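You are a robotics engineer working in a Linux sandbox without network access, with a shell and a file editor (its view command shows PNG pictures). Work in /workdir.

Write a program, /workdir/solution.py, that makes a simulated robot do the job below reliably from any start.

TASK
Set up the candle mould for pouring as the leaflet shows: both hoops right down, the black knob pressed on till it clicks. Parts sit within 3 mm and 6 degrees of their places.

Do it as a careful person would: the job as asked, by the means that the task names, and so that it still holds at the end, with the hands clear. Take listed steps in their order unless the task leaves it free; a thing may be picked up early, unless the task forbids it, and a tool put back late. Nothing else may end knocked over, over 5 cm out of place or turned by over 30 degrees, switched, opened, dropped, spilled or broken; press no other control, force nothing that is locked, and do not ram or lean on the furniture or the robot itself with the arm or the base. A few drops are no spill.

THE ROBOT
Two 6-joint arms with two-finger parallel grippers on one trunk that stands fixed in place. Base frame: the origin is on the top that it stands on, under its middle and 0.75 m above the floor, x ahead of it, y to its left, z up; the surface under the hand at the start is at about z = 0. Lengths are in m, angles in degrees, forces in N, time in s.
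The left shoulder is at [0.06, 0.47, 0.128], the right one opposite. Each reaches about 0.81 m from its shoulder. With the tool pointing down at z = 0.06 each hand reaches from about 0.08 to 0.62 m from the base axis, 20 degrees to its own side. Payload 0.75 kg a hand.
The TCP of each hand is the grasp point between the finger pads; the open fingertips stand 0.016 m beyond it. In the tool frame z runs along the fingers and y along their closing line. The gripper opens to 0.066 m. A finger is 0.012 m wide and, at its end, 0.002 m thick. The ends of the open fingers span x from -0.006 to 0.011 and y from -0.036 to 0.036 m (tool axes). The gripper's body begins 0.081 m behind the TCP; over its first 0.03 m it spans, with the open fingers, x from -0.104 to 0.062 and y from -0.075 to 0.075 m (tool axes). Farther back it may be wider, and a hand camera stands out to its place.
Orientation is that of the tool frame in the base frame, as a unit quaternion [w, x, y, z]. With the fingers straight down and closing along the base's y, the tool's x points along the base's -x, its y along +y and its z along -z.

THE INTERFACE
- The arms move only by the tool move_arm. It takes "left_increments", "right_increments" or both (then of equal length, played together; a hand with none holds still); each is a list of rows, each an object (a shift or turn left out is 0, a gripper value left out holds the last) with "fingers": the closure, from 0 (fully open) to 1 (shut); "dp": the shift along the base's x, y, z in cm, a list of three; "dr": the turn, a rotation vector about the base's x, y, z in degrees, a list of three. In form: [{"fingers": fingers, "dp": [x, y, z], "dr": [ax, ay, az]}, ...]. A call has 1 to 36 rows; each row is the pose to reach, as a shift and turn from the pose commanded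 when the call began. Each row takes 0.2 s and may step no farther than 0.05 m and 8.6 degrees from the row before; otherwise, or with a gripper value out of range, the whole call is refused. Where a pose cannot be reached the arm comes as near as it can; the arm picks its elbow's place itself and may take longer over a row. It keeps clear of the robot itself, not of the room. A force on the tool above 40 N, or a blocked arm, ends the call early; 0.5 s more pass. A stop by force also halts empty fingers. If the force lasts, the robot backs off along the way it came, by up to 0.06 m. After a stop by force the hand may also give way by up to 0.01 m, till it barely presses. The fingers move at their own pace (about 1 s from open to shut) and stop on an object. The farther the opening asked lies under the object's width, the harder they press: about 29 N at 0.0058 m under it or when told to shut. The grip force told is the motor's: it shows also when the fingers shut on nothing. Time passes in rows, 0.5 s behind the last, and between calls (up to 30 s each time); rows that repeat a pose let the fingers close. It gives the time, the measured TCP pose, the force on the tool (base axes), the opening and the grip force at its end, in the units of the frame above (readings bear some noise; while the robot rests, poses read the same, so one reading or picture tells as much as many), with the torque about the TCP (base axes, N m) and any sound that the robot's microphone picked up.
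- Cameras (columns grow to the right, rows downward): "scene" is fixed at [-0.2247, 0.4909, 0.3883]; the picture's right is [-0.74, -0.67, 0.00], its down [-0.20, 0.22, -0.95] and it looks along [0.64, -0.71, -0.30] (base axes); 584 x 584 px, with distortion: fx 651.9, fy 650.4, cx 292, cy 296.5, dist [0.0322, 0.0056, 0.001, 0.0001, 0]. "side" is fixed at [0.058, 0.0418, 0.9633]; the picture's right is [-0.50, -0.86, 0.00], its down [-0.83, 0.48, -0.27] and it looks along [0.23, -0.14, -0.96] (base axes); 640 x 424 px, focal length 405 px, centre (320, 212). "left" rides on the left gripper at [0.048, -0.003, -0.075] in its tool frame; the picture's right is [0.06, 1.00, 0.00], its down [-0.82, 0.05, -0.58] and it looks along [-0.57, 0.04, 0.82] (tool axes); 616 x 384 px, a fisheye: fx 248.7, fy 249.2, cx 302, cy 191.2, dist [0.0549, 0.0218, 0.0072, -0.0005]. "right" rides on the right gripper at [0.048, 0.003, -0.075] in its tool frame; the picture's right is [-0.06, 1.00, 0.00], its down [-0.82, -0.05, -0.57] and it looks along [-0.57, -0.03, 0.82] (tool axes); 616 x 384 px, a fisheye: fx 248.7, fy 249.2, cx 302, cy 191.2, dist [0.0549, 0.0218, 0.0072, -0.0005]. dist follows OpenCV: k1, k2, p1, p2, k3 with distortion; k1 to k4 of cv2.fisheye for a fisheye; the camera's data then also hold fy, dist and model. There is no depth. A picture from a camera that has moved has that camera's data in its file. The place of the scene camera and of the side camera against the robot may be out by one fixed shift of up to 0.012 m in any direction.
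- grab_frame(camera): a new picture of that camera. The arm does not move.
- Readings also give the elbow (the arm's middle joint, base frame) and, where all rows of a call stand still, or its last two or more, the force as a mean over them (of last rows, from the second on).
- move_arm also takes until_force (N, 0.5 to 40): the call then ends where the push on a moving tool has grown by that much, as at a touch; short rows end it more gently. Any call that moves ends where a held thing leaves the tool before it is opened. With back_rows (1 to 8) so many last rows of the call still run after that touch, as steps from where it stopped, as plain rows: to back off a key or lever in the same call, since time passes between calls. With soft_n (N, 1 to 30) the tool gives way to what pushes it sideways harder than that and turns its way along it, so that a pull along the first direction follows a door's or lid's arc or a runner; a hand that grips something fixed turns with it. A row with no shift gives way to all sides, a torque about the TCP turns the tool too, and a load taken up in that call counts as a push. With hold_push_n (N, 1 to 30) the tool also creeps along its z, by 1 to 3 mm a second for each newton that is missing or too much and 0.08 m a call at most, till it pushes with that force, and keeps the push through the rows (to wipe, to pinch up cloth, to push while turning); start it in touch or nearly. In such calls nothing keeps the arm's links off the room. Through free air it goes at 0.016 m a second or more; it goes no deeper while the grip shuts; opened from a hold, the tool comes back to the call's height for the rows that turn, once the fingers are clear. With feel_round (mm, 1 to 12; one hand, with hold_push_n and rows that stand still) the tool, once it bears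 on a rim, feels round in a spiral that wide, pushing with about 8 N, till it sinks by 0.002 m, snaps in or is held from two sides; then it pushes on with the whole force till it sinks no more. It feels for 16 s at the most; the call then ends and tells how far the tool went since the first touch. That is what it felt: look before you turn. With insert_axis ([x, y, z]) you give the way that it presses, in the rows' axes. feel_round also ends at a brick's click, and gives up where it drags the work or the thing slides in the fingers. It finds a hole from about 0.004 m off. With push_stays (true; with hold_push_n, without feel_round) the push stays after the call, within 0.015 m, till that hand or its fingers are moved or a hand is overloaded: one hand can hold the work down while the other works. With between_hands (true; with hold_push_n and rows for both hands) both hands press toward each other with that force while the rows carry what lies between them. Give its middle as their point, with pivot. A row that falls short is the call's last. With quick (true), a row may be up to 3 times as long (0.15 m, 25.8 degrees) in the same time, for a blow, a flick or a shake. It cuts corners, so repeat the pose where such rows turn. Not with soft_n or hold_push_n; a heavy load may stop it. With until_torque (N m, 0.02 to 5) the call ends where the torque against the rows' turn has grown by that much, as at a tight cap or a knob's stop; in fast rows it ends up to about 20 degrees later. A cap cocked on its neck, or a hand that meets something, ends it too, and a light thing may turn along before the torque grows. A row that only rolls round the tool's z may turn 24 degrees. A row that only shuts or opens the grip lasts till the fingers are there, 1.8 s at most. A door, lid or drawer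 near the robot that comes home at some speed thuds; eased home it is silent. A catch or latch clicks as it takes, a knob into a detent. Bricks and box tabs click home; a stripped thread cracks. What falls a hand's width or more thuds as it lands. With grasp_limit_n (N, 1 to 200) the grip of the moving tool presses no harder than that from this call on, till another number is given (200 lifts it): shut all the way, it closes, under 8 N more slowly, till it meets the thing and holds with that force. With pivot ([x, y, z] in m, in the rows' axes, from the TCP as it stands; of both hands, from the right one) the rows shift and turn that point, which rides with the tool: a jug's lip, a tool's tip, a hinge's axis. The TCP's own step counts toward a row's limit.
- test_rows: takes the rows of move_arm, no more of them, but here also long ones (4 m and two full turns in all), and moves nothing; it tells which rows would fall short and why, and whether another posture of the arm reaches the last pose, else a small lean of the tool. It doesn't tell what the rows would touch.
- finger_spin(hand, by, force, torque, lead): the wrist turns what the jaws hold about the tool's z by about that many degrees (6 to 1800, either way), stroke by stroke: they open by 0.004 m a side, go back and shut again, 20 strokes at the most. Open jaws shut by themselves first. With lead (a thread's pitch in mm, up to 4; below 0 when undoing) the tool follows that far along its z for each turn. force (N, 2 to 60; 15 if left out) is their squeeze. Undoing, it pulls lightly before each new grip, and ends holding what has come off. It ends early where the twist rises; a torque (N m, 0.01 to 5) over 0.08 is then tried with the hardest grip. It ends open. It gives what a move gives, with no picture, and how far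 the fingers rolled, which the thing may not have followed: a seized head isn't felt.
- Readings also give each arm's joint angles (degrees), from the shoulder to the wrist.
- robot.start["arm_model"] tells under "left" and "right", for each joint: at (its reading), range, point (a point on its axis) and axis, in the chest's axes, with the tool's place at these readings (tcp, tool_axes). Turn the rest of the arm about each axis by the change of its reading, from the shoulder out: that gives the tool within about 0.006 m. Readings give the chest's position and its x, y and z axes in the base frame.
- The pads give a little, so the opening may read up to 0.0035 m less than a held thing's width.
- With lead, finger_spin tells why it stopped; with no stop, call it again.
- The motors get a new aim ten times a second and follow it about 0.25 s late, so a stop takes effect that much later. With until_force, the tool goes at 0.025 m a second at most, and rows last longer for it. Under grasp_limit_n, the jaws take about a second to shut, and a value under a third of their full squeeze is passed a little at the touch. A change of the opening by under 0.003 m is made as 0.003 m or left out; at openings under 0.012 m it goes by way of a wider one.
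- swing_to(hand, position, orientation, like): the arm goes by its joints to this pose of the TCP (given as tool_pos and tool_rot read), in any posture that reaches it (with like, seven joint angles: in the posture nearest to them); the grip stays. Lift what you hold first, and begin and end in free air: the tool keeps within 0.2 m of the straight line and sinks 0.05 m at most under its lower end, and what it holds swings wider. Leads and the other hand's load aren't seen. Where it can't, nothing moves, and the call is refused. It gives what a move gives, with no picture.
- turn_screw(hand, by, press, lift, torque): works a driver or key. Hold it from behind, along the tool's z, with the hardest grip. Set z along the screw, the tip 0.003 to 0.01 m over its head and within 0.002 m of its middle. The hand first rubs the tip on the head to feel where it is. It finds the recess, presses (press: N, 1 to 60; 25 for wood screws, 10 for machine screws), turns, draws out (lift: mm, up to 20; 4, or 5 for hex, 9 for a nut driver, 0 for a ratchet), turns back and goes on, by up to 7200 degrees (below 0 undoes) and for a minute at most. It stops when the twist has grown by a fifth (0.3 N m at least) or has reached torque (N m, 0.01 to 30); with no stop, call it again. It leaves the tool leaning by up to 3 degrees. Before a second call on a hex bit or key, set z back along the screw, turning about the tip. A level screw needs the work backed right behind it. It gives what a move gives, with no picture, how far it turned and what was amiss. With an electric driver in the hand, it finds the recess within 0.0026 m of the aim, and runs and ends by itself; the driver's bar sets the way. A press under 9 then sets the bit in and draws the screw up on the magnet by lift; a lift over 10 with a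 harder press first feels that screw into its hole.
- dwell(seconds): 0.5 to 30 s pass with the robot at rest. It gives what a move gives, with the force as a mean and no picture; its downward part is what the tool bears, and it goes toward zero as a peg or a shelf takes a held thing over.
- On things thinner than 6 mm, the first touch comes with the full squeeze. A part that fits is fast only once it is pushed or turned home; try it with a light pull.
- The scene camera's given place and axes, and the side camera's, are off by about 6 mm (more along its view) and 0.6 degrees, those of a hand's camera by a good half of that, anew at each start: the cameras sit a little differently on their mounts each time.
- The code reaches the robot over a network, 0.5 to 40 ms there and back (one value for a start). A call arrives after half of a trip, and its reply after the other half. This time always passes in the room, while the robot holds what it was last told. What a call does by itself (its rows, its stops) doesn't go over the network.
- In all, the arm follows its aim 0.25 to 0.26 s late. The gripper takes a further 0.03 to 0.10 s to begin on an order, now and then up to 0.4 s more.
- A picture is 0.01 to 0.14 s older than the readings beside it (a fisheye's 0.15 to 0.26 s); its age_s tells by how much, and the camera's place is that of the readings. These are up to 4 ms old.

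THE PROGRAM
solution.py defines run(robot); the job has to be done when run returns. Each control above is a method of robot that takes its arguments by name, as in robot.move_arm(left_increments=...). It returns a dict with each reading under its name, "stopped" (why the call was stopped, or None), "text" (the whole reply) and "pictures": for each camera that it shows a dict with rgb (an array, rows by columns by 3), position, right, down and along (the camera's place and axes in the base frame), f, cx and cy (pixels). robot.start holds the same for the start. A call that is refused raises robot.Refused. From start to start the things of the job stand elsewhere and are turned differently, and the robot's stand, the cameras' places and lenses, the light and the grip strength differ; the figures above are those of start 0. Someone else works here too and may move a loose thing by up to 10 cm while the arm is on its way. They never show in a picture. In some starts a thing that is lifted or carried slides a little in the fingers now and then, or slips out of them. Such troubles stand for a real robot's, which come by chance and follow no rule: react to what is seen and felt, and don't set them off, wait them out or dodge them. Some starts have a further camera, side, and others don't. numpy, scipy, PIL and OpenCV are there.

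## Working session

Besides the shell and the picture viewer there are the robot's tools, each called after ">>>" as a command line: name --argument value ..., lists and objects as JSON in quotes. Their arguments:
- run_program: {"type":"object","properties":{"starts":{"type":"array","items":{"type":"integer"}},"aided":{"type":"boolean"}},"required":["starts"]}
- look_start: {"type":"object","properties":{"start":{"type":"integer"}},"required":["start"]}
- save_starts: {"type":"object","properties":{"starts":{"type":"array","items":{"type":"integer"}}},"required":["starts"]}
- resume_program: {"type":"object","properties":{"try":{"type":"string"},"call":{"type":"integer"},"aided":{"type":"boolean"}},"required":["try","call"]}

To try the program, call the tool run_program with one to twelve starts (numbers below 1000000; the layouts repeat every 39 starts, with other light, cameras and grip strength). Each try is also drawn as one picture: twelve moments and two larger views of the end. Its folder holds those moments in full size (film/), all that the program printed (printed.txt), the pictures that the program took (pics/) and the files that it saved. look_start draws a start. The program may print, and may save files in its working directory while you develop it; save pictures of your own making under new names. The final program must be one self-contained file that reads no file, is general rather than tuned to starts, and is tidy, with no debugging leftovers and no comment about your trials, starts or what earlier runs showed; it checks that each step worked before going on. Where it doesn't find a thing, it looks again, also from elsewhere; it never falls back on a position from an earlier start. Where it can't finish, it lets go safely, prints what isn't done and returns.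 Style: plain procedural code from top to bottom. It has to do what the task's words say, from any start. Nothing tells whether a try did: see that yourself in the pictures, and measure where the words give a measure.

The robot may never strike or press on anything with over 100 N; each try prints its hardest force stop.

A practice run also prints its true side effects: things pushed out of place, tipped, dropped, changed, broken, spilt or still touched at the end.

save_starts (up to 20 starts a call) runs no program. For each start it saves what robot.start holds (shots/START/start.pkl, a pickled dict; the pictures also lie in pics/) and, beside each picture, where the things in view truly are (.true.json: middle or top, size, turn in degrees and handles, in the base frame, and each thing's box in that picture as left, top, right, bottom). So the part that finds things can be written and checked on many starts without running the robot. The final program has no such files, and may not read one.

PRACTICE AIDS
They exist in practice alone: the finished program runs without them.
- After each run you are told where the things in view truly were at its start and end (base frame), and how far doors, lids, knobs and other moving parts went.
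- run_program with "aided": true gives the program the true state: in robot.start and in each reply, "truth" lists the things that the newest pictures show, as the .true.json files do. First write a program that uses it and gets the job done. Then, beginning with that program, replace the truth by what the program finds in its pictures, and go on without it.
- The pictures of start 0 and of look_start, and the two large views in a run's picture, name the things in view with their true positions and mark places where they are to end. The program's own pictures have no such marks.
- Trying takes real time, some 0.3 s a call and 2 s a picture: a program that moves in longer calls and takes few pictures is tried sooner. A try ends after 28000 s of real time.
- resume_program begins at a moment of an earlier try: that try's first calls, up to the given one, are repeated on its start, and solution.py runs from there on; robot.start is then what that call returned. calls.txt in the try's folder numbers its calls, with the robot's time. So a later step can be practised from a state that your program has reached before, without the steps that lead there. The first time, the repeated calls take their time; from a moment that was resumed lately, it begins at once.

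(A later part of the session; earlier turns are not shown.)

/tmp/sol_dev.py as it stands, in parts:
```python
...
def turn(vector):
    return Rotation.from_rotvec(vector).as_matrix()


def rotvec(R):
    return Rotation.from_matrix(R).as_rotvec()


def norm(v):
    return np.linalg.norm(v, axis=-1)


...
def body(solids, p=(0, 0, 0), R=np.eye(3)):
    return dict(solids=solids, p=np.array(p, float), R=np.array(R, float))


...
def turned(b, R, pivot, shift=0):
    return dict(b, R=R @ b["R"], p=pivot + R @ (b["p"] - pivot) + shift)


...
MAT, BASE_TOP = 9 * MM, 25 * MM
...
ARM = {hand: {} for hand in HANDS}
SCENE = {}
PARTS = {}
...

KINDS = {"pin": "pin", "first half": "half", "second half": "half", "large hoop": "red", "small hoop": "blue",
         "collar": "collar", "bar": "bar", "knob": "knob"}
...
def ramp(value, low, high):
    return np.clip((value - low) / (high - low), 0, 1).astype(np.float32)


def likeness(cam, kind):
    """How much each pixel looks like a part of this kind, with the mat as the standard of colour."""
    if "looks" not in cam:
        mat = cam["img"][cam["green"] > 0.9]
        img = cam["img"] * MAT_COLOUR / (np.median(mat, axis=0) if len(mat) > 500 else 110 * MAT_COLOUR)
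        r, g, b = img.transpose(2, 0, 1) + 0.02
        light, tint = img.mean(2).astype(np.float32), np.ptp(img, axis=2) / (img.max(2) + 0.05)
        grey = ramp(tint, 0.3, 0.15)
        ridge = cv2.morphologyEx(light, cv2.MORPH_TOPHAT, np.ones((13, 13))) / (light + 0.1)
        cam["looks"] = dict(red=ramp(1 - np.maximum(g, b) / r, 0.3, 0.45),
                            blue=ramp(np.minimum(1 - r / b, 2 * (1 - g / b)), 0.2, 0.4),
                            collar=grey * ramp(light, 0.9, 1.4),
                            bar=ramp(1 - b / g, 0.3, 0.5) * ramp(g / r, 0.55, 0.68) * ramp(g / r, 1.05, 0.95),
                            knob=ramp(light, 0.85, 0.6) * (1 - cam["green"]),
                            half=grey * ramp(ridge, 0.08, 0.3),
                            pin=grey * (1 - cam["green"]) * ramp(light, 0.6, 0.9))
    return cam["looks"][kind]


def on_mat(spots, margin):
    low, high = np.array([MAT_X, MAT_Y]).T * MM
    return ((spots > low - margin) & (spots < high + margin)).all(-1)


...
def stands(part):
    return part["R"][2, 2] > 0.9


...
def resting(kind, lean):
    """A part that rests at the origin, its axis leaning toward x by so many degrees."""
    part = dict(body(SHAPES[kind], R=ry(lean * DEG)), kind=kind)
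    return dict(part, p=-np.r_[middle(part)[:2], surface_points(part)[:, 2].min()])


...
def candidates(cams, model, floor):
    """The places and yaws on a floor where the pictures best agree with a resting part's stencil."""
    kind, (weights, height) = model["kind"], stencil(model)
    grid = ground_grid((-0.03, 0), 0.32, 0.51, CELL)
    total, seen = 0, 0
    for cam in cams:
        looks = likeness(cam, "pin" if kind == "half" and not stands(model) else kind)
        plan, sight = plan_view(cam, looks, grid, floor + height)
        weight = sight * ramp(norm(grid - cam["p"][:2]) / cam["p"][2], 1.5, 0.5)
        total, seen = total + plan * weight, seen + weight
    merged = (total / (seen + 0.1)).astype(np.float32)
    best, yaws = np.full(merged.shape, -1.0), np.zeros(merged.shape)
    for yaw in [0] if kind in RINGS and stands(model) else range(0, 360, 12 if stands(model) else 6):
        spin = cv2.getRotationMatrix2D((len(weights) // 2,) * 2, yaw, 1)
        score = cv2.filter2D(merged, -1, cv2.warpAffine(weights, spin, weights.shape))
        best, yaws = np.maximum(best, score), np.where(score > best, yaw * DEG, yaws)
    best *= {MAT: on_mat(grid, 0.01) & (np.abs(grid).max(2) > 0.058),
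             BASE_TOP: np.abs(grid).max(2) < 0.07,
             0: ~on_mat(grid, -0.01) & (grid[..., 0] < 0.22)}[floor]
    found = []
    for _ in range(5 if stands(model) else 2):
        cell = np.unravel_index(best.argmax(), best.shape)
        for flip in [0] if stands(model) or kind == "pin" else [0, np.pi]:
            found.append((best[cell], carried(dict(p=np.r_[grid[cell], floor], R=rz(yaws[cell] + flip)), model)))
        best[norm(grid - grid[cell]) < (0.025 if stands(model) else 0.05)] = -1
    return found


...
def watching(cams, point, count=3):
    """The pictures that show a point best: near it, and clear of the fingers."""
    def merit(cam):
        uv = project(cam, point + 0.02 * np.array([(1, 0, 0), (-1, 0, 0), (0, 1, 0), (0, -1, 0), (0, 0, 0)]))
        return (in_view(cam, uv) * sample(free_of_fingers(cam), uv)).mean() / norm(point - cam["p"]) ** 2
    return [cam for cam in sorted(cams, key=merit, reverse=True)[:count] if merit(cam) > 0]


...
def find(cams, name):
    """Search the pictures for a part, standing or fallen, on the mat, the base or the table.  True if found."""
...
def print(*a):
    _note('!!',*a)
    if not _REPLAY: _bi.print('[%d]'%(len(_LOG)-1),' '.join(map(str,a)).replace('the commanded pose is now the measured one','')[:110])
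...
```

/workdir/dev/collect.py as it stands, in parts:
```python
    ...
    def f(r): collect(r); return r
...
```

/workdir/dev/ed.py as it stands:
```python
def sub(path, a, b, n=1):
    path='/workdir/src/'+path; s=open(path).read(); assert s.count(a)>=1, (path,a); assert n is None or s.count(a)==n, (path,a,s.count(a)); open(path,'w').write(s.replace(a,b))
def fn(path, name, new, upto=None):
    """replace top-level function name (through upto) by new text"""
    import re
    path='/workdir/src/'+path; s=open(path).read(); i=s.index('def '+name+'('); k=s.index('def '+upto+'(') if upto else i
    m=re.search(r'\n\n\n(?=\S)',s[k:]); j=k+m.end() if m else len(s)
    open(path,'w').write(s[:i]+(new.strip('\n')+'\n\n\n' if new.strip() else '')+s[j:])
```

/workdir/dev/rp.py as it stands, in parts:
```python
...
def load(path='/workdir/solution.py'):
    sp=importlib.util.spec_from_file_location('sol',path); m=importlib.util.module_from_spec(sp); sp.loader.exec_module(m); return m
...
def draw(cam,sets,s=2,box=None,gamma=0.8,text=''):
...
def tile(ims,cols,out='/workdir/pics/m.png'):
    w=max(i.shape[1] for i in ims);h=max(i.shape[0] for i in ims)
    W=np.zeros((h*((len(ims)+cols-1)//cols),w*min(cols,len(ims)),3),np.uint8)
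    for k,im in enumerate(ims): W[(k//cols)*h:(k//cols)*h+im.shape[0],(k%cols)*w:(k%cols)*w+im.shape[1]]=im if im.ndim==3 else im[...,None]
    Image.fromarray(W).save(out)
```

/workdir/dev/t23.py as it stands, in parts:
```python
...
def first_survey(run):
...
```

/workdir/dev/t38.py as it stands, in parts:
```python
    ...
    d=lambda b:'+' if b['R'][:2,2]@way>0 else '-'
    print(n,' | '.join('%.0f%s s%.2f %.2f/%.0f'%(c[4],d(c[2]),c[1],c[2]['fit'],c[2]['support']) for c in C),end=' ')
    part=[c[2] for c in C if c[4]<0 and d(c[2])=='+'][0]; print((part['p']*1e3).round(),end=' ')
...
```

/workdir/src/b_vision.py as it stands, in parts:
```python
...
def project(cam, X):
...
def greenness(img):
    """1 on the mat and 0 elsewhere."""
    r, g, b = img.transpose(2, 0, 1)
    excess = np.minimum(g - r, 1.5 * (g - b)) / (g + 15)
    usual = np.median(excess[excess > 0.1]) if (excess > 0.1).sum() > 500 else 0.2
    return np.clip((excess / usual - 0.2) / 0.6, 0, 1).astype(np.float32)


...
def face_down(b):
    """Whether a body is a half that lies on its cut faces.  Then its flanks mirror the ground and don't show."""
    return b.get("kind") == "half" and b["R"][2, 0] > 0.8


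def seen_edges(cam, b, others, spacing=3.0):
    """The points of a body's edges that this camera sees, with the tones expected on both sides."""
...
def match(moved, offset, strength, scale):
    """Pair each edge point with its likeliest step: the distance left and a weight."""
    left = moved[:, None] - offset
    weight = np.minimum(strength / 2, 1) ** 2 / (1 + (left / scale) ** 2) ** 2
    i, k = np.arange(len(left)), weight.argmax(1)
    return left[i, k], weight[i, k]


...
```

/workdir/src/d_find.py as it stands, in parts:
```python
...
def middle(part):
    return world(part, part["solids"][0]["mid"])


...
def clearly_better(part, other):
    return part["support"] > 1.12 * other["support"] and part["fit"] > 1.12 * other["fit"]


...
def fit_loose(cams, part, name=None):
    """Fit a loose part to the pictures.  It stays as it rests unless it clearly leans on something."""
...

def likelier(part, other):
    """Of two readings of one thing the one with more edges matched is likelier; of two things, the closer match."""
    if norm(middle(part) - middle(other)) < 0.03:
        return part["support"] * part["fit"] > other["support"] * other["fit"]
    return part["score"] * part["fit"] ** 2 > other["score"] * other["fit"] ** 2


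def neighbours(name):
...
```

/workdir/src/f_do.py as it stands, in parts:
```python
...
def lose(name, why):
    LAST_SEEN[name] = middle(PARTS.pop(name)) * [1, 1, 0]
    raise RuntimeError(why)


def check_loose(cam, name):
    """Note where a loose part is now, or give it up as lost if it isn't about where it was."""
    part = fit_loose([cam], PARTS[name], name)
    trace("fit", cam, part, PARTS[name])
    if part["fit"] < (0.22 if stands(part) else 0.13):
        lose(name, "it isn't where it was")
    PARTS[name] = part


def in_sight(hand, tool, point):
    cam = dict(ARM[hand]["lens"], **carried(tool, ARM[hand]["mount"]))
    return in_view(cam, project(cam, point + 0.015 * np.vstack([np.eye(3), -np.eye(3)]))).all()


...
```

View /workdir/pics/m.png

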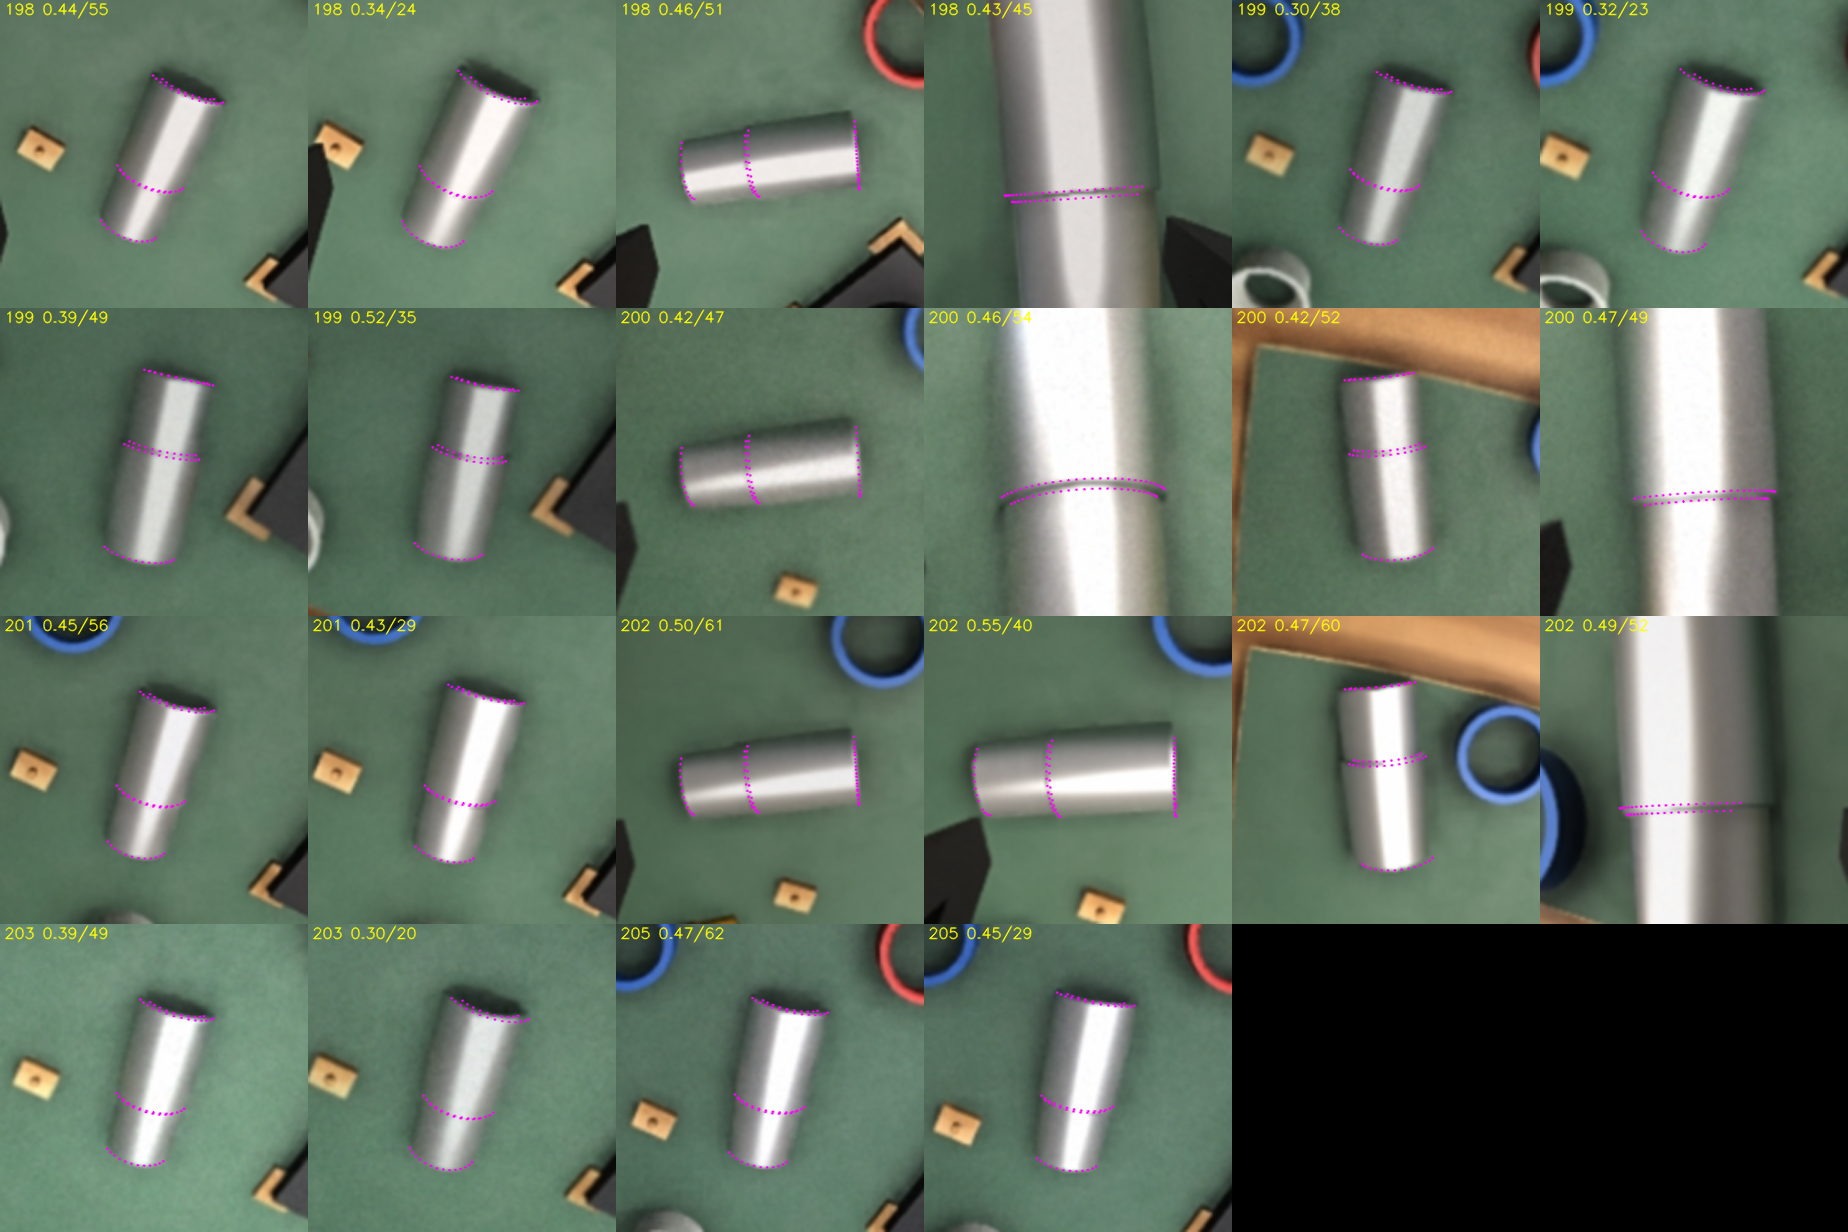

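```bash
cd /workdir; python3 - <<'E'
import sys; sys.path.insert(0,'dev')
from ed import *
fn('d_find.py','likelier','''
def likelier(part, other):
    """Of two readings of one thing the one with more edges matched is likelier; of two things, the closer match."""
    if norm(middle(part) - middle(other)) < 0.03 and not face_down(part) and not face_down(other):
        return part["support"] * part["fit"] > other["support"] * other["fit"]
    return part["score"] * part["fit"] ** 2 > other["score"] * other["fit"] ** 2
''')
sub('f_do.py','''        lose(name, "it isn't where it was")
    PARTS[name] = part
''','''        lose(name, "it isn't where it was")
    PARTS[name] = part
    if face_down(part):
        other = fit_loose([cam], turned(part, turn(np.pi * part["R"][:, 0]), middle(part)), name)
        if clearly_better(other, part):
            PARTS[name] = other
            raise RuntimeError("it lies the other way round")
''')
E
./build.sh; cd dev; export OMP_NUM_THREADS=1; python3 t34.py 027_start164 027_start160 027_start161 027_start163 027_start166 029_start157 029_start176 029_start182 029_start183 029_start187 029_start188 030_start190 030_start193 030_start194 030_start197 030_start191 030_start196 2>&1 | cut -c1-135; ls sv | wc -l
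```

```text
027164 2 [ -92. -141.   32.] roll 10 90 s0.79 0.78/194 | 90 s0.79 0.51/127 | -90 s0.81 0.30/23 | -90 s0.81 0.24/21  [0.69/216 v 0.51/16
027160 2 [-171.  -47.   29.] roll -16 90 s0.84 0.70/266 | 90 s0.76 0.66/249 | 90 s0.84 0.42/160 | 90 s0.76 0.41/145  [0.71/216 v 0.50/1
027161 2 [  6. 140.  32.] roll -9 90 s0.87 0.59/218 | 90 s0.87 0.49/186 | -90 s0.84 0.16/20 | -90 s0.84 0.15/18  [0.75/247 v 0.57/189] 
027163 2 [-45. -79.  32.] roll 10 90 s0.84 0.69/238 | 90 s0.84 0.46/159 | 90 s0.47 0.23/94 | 90 s0.47 0.22/92  [0.73/250 v 0.52/180] [0
027166 2 [ -25. -129.   32.] roll 10 90 s0.88 0.72/188 | 90 s0.88 0.48/130 | -90 s0.87 0.25/27 | -90 s0.87 0.24/20  [0.65/206 v 0.48/15
029157 2 [-134.    4.   32.] roll 11 90 s0.87 0.65/241 | 90 s0.87 0.49/185 | -90 s0.86 0.26/31 | -90 s0.86 0.20/25  [0.67/201 v 0.53/15
029176 2 [-62. 124.  32.] roll -12 90 s0.84 0.70/222 | 90 s0.84 0.50/160 | -90 s0.80 0.21/21 | -90 s0.80 0.14/16  [0.72/234 v 0.54/177]
029182 2 [-173.   -7.   29.] roll 9 90 s0.87 0.57/221 | 90 s0.77 0.57/217 | 90 s0.87 0.48/187 | 90 s0.77 0.39/153  [0.68/213 v 0.54/166
029183 2 [-62. -85.  32.] roll 10 90 s0.87 0.79/242 | 90 s0.87 0.50/152 | 90 s0.45 0.34/127 | 90 s0.45 0.28/102  [0.62/122 v 0.49/97] [
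029187 2 [-86. -60.  32.] roll -12 90 s0.87 0.67/183 | 90 s0.87 0.51/138 | -90 s0.37 0.44/48 | 90 s0.35 0.20/65  [0.67/139 v 0.52/103] 
029188 2 [-74.  19.  32.] roll -11 90 s0.76 0.69/251 | 90 s0.76 0.49/170 | 90 s0.55 0.45/169 | 90 s0.55 0.43/167  [0.75/234 v 0.55/173]
030190 2 [-121.   29.   32.] roll 9 90 s0.86 0.53/192 | 90 s0.86 0.47/173 | -90 s0.83 0.29/35 | -90 s0.83 0.25/31  [0.63/209 v 0.52/165
030193 2 [-168.   95.   28.] roll 19 90 s0.83 0.69/270 | 90 s0.71 0.67/264 | 90 s0.83 0.45/178 | 90 s0.71 0.45/177  [0.70/246 v 0.52/18
030194 2 [-90.  71.  32.] roll 9 90 s0.86 0.66/225 | 90 s0.86 0.49/182 | 90 s0.31 0.13/52 | 90 s0.31 0.13/46  [0.60/134 v 0.48/105] [0.
030197 2 [-171.  -45.   29.] roll 15 90 s0.85 0.66/246 | 90 s0.73 0.65/244 | 90 s0.85 0.47/178 | 90 s0.73 0.43/167  [0.70/250 v 0.52/18
030191 2 [-63. -49.  46.] roll 14 90 s0.82 0.80/282 | 90 s0.73 0.68/234 | 90 s0.82 0.51/169 | 90 s0.73 0.42/152  [0.74/112 v 0.54/95] [
030196 2 [-144.   28.   32.] roll 11 90 s0.87 0.64/234 | 90 s0.87 0.50/184 | -90 s0.88 0.30/36 | -90 s0.88 0.23/25  [0.67/225 v 0.53/17
20
```

```bash
cd /workdir/dev; cat > t39.py <<'E'
from t23 import *
S,cams=first_survey(sys.argv[1]); ramp=S.ramp
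def variants(cam):
    mat = cam["img"][cam["green"] > 0.9]
    img = cam["img"] * S.MAT_COLOUR / (np.median(mat, axis=0) if len(mat) > 500 else 110 * S.MAT_COLOUR)
    r, g, b = img.transpose(2, 0, 1) + 0.02
    light, tint = img.mean(2).astype(np.float32), np.ptp(img, axis=2) / (img.max(2) + 0.05)
    b=b.astype(np.float32); K=np.ones((13,13))
    rb=cv2.morphologyEx(b, cv2.MORPH_TOPHAT, K) / (b + 0.1)
    return [ramp(tint,.3,.15),ramp(rb,.08,.3),ramp(tint,.3,.15)*ramp(rb,.08,.3),ramp(tint,.35,.2)*ramp(rb,.05,.2)]
pt=np.array(list(map(float,sys.argv[2].split(','))))*1e-3; ims=[]; W=S.watching(cams,pt,6)[:4]
for cam in W:
    u,v=S.project(cam,pt).astype(int); u=np.clip(u,70,546); v=np.clip(v,60,324); box=(u-70,v-60,u+70,v+60)
    ims.append(draw(cam,[],2.2,box,gamma=1))
    for x in [S.likeness(cam,'half')]+variants(cam): ims.append(draw(dict(img=np.dstack([255*x]*3)),[],2.2,box,gamma=1))
tile(ims,6)
E
OMP_NUM_THREADS=1 python3 t39.py 031_start204 -145,30,70
```

```text
(no output)
```

View /workdir/pics/m.png

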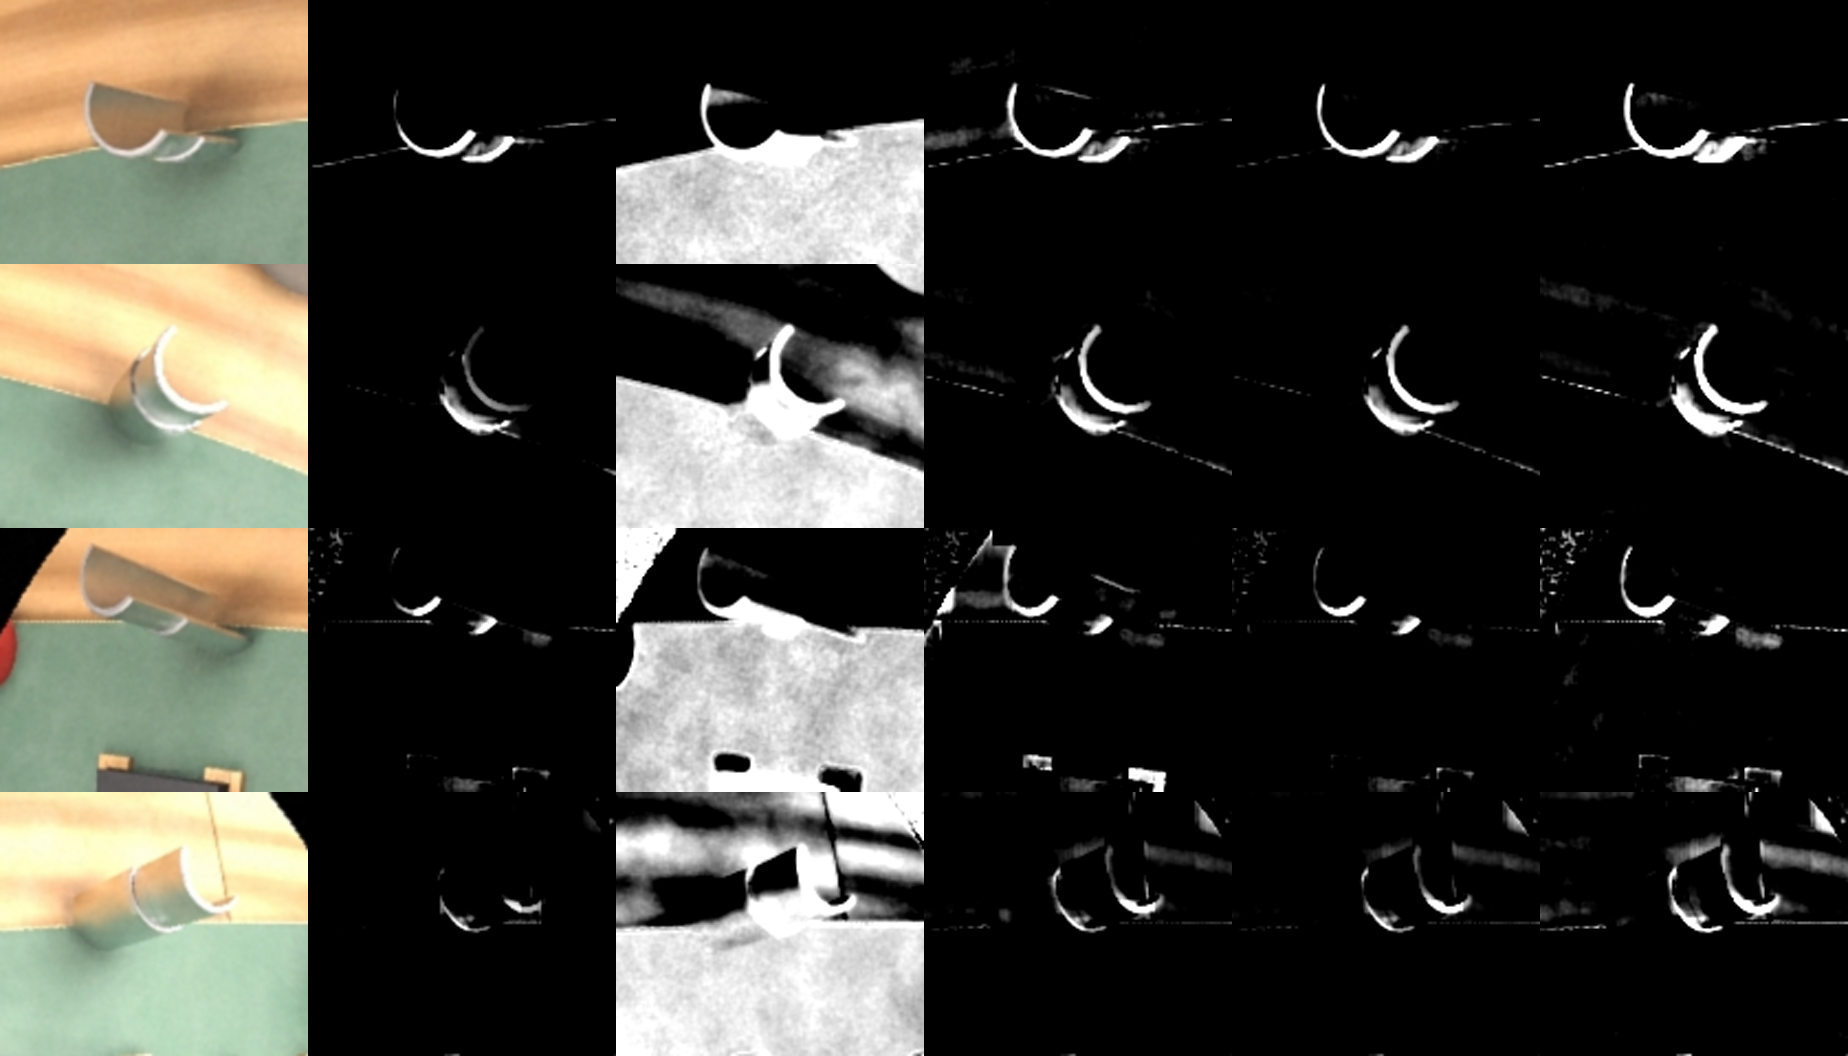

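```bash
cd /workdir/dev; cat > t40.py <<'E'
"""margins of the standing-half stencil for variants of the likeness"""
from collect import *
from multiprocessing import Pool
import glob
S=load(); S._HOOK[:]=[]; ramp=S.ramp
def getsv(f):
    slim,P,A=pickle.load(open(f,'rb')); cams=[]
    for c in slim: img=c['img'].astype(np.float32); cams.append(dict(c,img=img,green=S.greenness(img)))
    S.ARM.update(A); S.SCENE.update(board=S.body(S.BOARD),base=S.body(S.BASE)); S.PARTS.clear(); return cams,P
def variants(cam):
    mat = cam["img"][cam["green"] > 0.9]
    img = cam["img"] * S.MAT_COLOUR / (np.median(mat, axis=0) if len(mat) > 500 else 110 * S.MAT_COLOUR)
    r, g, b = img.transpose(2, 0, 1) + 0.02
    light, tint = img.mean(2).astype(np.float32), np.ptp(img, axis=2) / (img.max(2) + 0.05)
    b=b.astype(np.float32); K=np.ones((13,13))
    rb=cv2.morphologyEx(b, cv2.MORPH_TOPHAT, K) / (b + 0.1); rl=cv2.morphologyEx(light, cv2.MORPH_TOPHAT, K) / (light + 0.1)
    return [ramp(tint,.3,.15)*ramp(rl,.08,.3),ramp(tint,.3,.15)*ramp(rb,.08,.3),ramp(tint,.35,.2)*ramp(rb,.05,.2)]
def job(f):
    cams,P=getsv(f); T=[p['p'][:2] for n,p in P.items() if 'half' in n]
    if f.endswith('/204.pkl'): T.append(np.array([-.145,.03]))
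    V=[variants(c) for c in cams]; out=[]
    for k in range(3):
        for c,v in zip(cams,V): c['looks']=dict(half=v[k])
        C=S.candidates(cams,S.resting('half',0),S.MAT); t=[max([sc for sc,g in C if S.norm(g['p'][:2]-x)<.008],default=0) for x in T]
        out.append((min(t),max([sc for sc,g in C if all(S.norm(g['p'][:2]-x)>.008 for x in T)])))
    return os.path.basename(f)[:-4],out,min(x[0] for x in T)
if __name__=='__main__':
    with Pool(2) as p: R=p.map(job,sorted(glob.glob('sv/*.pkl')),1)
    for n,o,x in sorted(R,key=lambda r:r[1][0][0])[:14]: print(n,'x %.0f'%(x*1e3),np.array(o).ravel())
    A=np.array([o for n,o,x in R]); print(len(R),'min true',A[:,:,0].min(0),'median',np.median(A[:,:,0],0),'max false',A[:,:,1].max(0),'median',np.median(A[:,:,1],0))
E
sleep 575; ls sv | wc -l
```

```text
67
```

```bash
sleep 575; ls /workdir/dev/sv | wc -l; cat /tmp/mksv.txt
```

```text
94
94
031_start204 missing ['first half']
done
```

```bash
cd /workdir/dev; export OMP_NUM_THREADS=1; time python3 t40.py; python3 - <<'E'
import pickle,glob,numpy as np,collections
R=collections.defaultdict(list)
for f in glob.glob('sv/*.pkl'):
    s,P,A=pickle.load(open(f,'rb'))
    for n,p in P.items():
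        pl=dict(pin=200, half=200, bar=100, knob=40).get(p['kind'],150)
        R[p['kind']].append((round(p['score']*p['fit']*min(1,p['support']/pl),2),round(p['score'],2),round(p['fit'],2),round(p['support']),f[3:-4],'' if p['R'][2,2]>.9 else 'lying'))
for k,v in R.items(): print(k,len(v),[tuple(map(lambda x: x if isinstance(x,str) else float(x),t)) for t in sorted(v)[:4]])
E
```

```text
204 x -145 [0.   0.45 0.   0.53 0.   0.66]
52 x -131 [0.37 0.3  0.6  0.21 0.68 0.29]
87 x -154 [0.38 0.46 0.62 0.27 0.75 0.37]
48 x -154 [0.4  0.44 0.61 0.25 0.72 0.38]
67 x -160 [0.42 0.26 0.5  0.25 0.57 0.27]
91 x -131 [0.43 0.32 0.59 0.22 0.69 0.28]
54 x -123 [0.43 0.48 0.66 0.23 0.74 0.43]
109 x -121 [0.44 0.31 0.5  0.3  0.59 0.31]
198 x -136 [0.44 0.39 0.58 0.33 0.69 0.35]
81 x -136 [0.45 0.38 0.59 0.32 0.67 0.33]
184 x -160 [0.45 0.3  0.56 0.25 0.64 0.28]
106 x -160 [0.46 0.27 0.56 0.26 0.63 0.28]
42 x -136 [0.47 0.39 0.62 0.3  0.69 0.36]
187 x -122 [0.48 0.29 0.52 0.29 0.59 0.3 ]
94 min true [0. 0. 0.] median [0.64 0.68 0.74] max false [0.48 0.53 0.66] median [0.29 0.25 0.3 ]
knob 94 [(0.29, 0.62, 0.48, 64.0, '109', ''), (0.38, 0.79, 0.49, 68.0, '176', ''), (0.39, 0.75, 0.51, 68.0, '61', ''), (0.39, 0.79, 0.49, 65.0, '139', '')]
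bar 94 [(0.32, 0.61, 0.52, 156.0, '77', ''), (0.35, 0.56, 0.62, 165.0, '204', ''), (0.36, 0.61, 0.58, 151.0, '87', ''), (0.37, 0.62, 0.59, 154.0, '48', '')]
collar 94 [(0.23, 0.58, 0.41, 173.0, '53', ''), (0.25, 0.57, 0.44, 190.0, '131', ''), (0.26, 0.54, 0.49, 191.0, '185', ''), (0.26, 0.67, 0.39, 168.0, '44', '')]
blue 94 [(0.39, 0.91, 0.43, 184.0, '200', ''), (0.4, 0.91, 0.44, 194.0, '161', ''), (0.42, 0.88, 0.48, 174.0, '196', ''), (0.42, 0.91, 0.46, 216.0, '32', '')]
red 94 [(0.33, 0.63, 0.53, 225.0, '52', ''), (0.36, 0.73, 0.49, 223.0, '109', ''), (0.36, 0.75, 0.49, 215.0, '44', ''), (0.37, 0.7, 0.53, 248.0, '77', '')]
half 187 [(0.16, 0.38, 0.41, 215.0, '87', ''), (0.16, 0.4, 0.39, 205.0, '48', ''), (0.16, 0.57, 0.33, 168.0, '90', ''), (0.18, 0.45, 0.41, 224.0, '81', '')]
pin 94 [(0.16, 0.51, 0.38, 169.0, '53', 'lying'), (0.17, 0.54, 0.38, 164.0, '14', 'lying'), (0.17, 0.55, 0.44, 144.0, '71', 'lying'), (0.17, 0.57, 0.42, 138.0, '188', 'lying')]
real	2m31.439s
user	4m35.297s
sys	0m22.092s
```

```bash
cd /workdir; python3 - <<'E'
import sys; sys.path.insert(0,'dev')
from ed import *
sub('d_find.py','''        ridge = cv2.morphologyEx(light, cv2.MORPH_TOPHAT, np.ones((13, 13))) / (light + 0.1)
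''','''        ridge = cv2.morphologyEx(b.astype(np.float32), cv2.MORPH_TOPHAT, np.ones((13, 13))) / (b + 0.1)
''')
sub('d_find.py','half=grey * ramp(ridge, 0.08, 0.3),','half=ramp(tint, 0.35, 0.2) * ramp(ridge, 0.05, 0.2),')
sub('d_find.py','best *= {MAT: on_mat(grid, 0.01) &','best *= {MAT: on_mat(grid, 0.02) &')
E
./build.sh; cp solution.py /tmp/sol_dev.py; cd dev; cat > t41.py <<'E'
from t40 import *
def job(f):
    cams,P=getsv(f); C=[]; S._HOOK[:]=[lambda tag,*a: C.append(a)]; S.PARTS.update({n:p for n,p in P.items() if 'half' not in n and n!='pin'})
    for name in ('second half','first half'): S.find(cams,name)
    got=[S.PARTS[n] for n in S.PARTS if 'half' in n]; T=[p for n,p in P.items() if 'half' in n]
    ev=lambda p:p['score']*p['fit']*min(1,p['support']/200)
    miss=max(min(S.norm(t['p']-g['p']) for g in got) for t in T); rot=max(min(S.norm(S.rotvec(t['R']@g['R'].T)) for g in got) for t in T)
    false=max([c[2] for c in C if all(S.norm((S.middle(c[2])-S.middle(g))[:2])>.01 for g in got)],key=ev,default=None)
    w=min(got,key=ev); return ev(w),f[3:-4],len(got),'%.2f %.2f/%.0f'%(w['score'],w['fit'],w['support']),(w['p']*1e3).round(),'miss %.1f rot %.0f'%(miss*1e3,rot/S.DEG),'false %.2f'%(ev(false) if false else 0),miss,ev(false) if false else 0,rot
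if __name__=='__main__':
    with Pool(2) as p: R=p.map(job,sorted(glob.glob('sv/*.pkl')),1)
    for r in sorted(R,key=lambda r:r[0])[:10]+sorted(R,key=lambda r:-r[7])[:3]+sorted(R,key=lambda r:-r[8])[:3]+sorted(R,key=lambda r:-r[9])[:3]: print('%.2f'%r[0],*r[1:7])
    print(min(r[2] for r in R))
E
export OMP_NUM_THREADS=1; time python3 t41.py
```

```text
Still running in the background as job /tmp/bash_jobs.1000/d286d60f0615 (pid 10824).
```

```bash
cat /tmp/bash_jobs.1000/d286d60f0615/stdout /tmp/bash_jobs.1000/d286d60f0615/stderr
```

```text
0.22 192 2 0.75 0.38/150 [-116.  199.    9.] miss 0.0 rot 0 false 0.07
0.22 200 2 0.73 0.36/167 [-34. 166.   9.] miss 0.0 rot 0 false 0.06
0.23 65 2 0.79 0.34/168 [-83.  83.   9.] miss 0.0 rot 0 false 0.07
0.24 41 2 0.78 0.37/167 [-91. 108.   9.] miss 0.0 rot 0 false 0.07
0.24 143 2 0.78 0.35/175 [-82.  82.   9.] miss 0.0 rot 0 false 0.06
0.24 90 2 0.80 0.35/176 [-159.  111.    9.] miss 0.4 rot 0 false 0.08
0.25 46 2 0.77 0.40/160 [-143.  133.    9.] miss 0.0 rot 0 false 0.05
0.25 188 2 0.80 0.38/162 [-27. 331.   9.] miss 0.0 rot 0 false 0.06
0.26 108 2 0.73 0.35/211 [-81. 187.   9.] miss 0.0 rot 0 false 0.11
0.26 109 2 0.59 0.43/202 [-116.   45.    9.] miss 0.0 rot 0 false 0.07
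0.34 139 2 0.76 0.44/200 [-112.   64.    9.] miss 2.5 rot 1 false 0.09
0.29 59 2 0.73 0.41/192 [-137.  202.    9.] miss 1.7 rot 18 false 0.08
0.32 199 2 0.72 0.44/218 [-112.  115.    9.] miss 0.8 rot 1 false 0.06
0.34 186 2 0.72 0.47/295 [-81. 188.   9.] miss 0.0 rot 0 false 0.15
0.37 37 2 0.72 0.51/272 [-88. 252.   9.] miss 0.0 rot 0 false 0.13
0.36 193 2 0.73 0.49/259 [-88. 252.   9.] miss 0.0 rot 0 false 0.12
0.29 59 2 0.73 0.41/192 [-137.  202.    9.] miss 1.7 rot 18 false 0.08
0.32 199 2 0.72 0.44/218 [-112.  115.    9.] miss 0.8 rot 1 false 0.06
0.34 139 2 0.76 0.44/200 [-112.   64.    9.] miss 2.5 rot 1 false 0.09
2

real	12m10.971s
user	23m9.411s
sys	0m40.392s
```

```bash
cd /workdir/dev; cat > t42.py <<'E'
from t40 import *
def job(f):
    cams,P=getsv(f); C=[]; S._HOOK[:]=[lambda tag,*a: C.append(a)]; S.PARTS.update({n:p for n,p in P.items() if n!='pin'})
    t=P['pin']; ev=lambda p:p['score']*p['fit']*min(1,p['support']/200)
    if S.stands(t) and int(f[3:-4])%3: return None
    if S.stands(t): S.PARTS['x']=t
    S.find(cams,'pin')
    false=max([c for c in C if S.norm((S.middle(c[2])-S.middle(t))[:2])>.03 and c[3]>0],key=lambda c:ev(c[2]),default=None)
    return f[3:-4],int(f[3:-4])%39,S.stands(t),'%.2f: %.2f %.2f/%.0f'%(ev(t),t['score'],t['fit'],t['support']),'false %.2f %.2f'%(ev(false[2]),false[2]['fit']) if false else ''
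if __name__=='__main__':
    with Pool(2) as p: R=[r for r in p.map(job,sorted(glob.glob('sv/*.pkl')),1) if r]
    for r in R:
        if not r[2]: print(*r)
    print(sorted(r[4] for r in R if r[2])[-5:])
    cams,P=getsv('sv/59.pkl'); ims=[]; S.PARTS.update({n:p for n,p in P.items() if 'half' not in n}); [S.find(cams,n) for n in ('second half','first half')]
    for Q in (P,S.PARTS):
        b=min([p for n,p in Q.items() if 'half' in n],key=lambda p:S.norm(p['p'][:2]-[-.137,.202])); print(b['fit'],b['support'],b['R'][:,0])
        for cam in S.watching(cams,S.middle(b)):
            u,v=S.project(cam,S.middle(b)).astype(int); u=np.clip(u,70,546); v=np.clip(v,60,324)
            ims.append(draw(cam,[(S.seen_edges(cam,b,[])['uv'],(255,0,255))],3,(u-70,v-60,u+70,v+60)))
    tile(ims,3)
E
export OMP_NUM_THREADS=1; time python3 t42.py
```

```text
131 14 False 0.23: 0.57 0.43/190 false 0.05 0.30
139 22 False 0.26: 0.57 0.52/180 false 0.06 0.31
14 14 False 0.17: 0.54 0.38/164 false 0.06 0.34
149 32 False 0.23: 0.66 0.45/156 false 0.06 0.25
188 32 False 0.17: 0.57 0.42/138 false 0.05 0.25
22 22 False 0.26: 0.55 0.53/180 false 0.03 0.21
32 32 False 0.21: 0.64 0.44/150 false 0.04 0.22
53 14 False 0.16: 0.51 0.38/169 false 0.04 0.27
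61 22 False 0.19: 0.52 0.46/159 false 0.05 0.29
71 32 False 0.17: 0.55 0.44/144 false 0.05 0.24
['false 0.06 0.28', 'false 0.07 0.30', 'false 0.08 0.30', 'false 0.08 0.31', 'false 0.09 0.33']
0.48449170436338274 228.19559275515326 [ 0.13 -0.99  0.  ]
0.412052594252081 192.42856151572184 [-0.18 -0.98  0.  ]
real	5m16.698s
user	9m36.976s
sys	0m21.277s
```

View /workdir/pics/m.png

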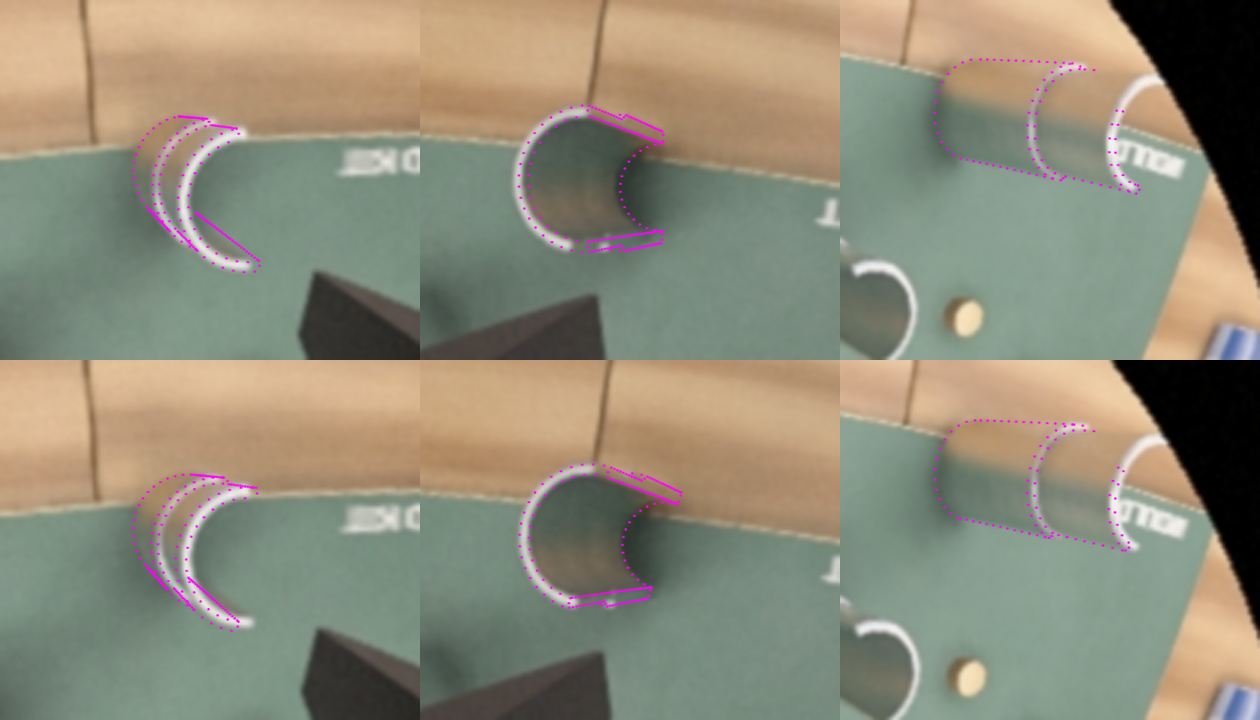

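```bash
cd /workdir/runs; python3 - <<'E'
import glob,re,numpy as np
A=[]
for f in sorted(glob.glob('0[23]*/notes.txt')+glob.glob('019*/notes.txt')):
    L=open(f).read().split('\n')
    for i,l in enumerate(L):
        if re.match(r'  take \w+ half \S+ \w+ tilt 0 open 5[06] pinch \(8',l):
            y=[]; j=None
            for m in L[i+1:i+40]:
                if m.startswith('  take') or m.startswith('!!'): break
                if m.startswith(('  fit','  held','  judge')):
                    y.append((m.split()[0],float(re.findall(r'\(([^)]*)\)',m)[-1].split()[2]),m.split()[4]))
                    if m.startswith('  judge'): break
            if len(y)>=3 and y[0][0]=='fit' and y[1][0]=='fit': A.append((f[:-10],y))
print(len(A))
for k in (0,1): v=np.abs([y[k][1] for f,y in A]); print('fit',k,np.percentile(v,[50,90,99,100]))
v=[(abs(y[-1][1]),f,y) for f,y in A if y[-1][0]=='judge']; print('judge',np.percentile([x[0] for x in v],[50,90,99,100]))
for x in sorted(v,key=lambda x:-x[0])[:4]: print(x[1],[(a[1],a[2]) for a in x[2]])
print()
for f,y in sorted(A,key=lambda a:-abs(a[1][0][1]+a[1][1][1]))[:6]: print(f,[(a[1],a[2]) for a in y])
E
```

```text
217
fit 0 [ 0.6    2.24   8.004 12.7  ]
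fit 1 [ 0.4    1.34   7.456 11.5  ]
judge [1.9   2.9   4.469 5.3  ]
030_start197 [(0.1, '0.57/155'), (0.4, '0.62/209'), (-0.1, '0.59/177'), (0.2, '0.59/180'), (-5.3, '0.60/213')]
022_start108 [(0.2, '0.54/123'), (0.4, '0.59/195'), (0.9, '0.51/150'), (0.5, '0.55/158'), (-5.0, '0.53/190')]
020_start58 [(-0.8, '0.69/168'), (-0.5, '0.69/227'), (-0.2, '0.71/240'), (0.4, '0.52/133'), (4.1, '0.49/130')]
019_start44 [(0.2, '0.44/104'), (-1.5, '0.37/110'), (-0.3, '0.46/137'), (-0.8, '0.49/148'), (3.8, '0.62/97')]

020_start59 [(-7.5, '0.64/189'), (0.2, '0.64/257'), (0.2, '0.51/186')]
022_start81 [(-2.8, '0.46/123'), (-0.5, '0.51/174'), (-0.1, '0.59/181'), (0.3, '0.60/186'), (1.7, '0.60/216')]
031_start200 [(-2.7, '0.44/116'), (-0.5, '0.50/166'), (2.0, '0.46/138')]
019_start51 [(2.9, '0.65/192'), (0.3, '0.71/297'), (0.4, '0.70/272')]
020_start60 [(3.0, '0.66/191'), (-0.2, '0.73/290'), (-1.7, '0.70/257')]
031_start199 [(3.0, '0.40/115'), (-0.4, '0.62/222'), (0.1, '0.49/157'), (0.1, '0.49/158'), (1.9, '0.56/194')]
```

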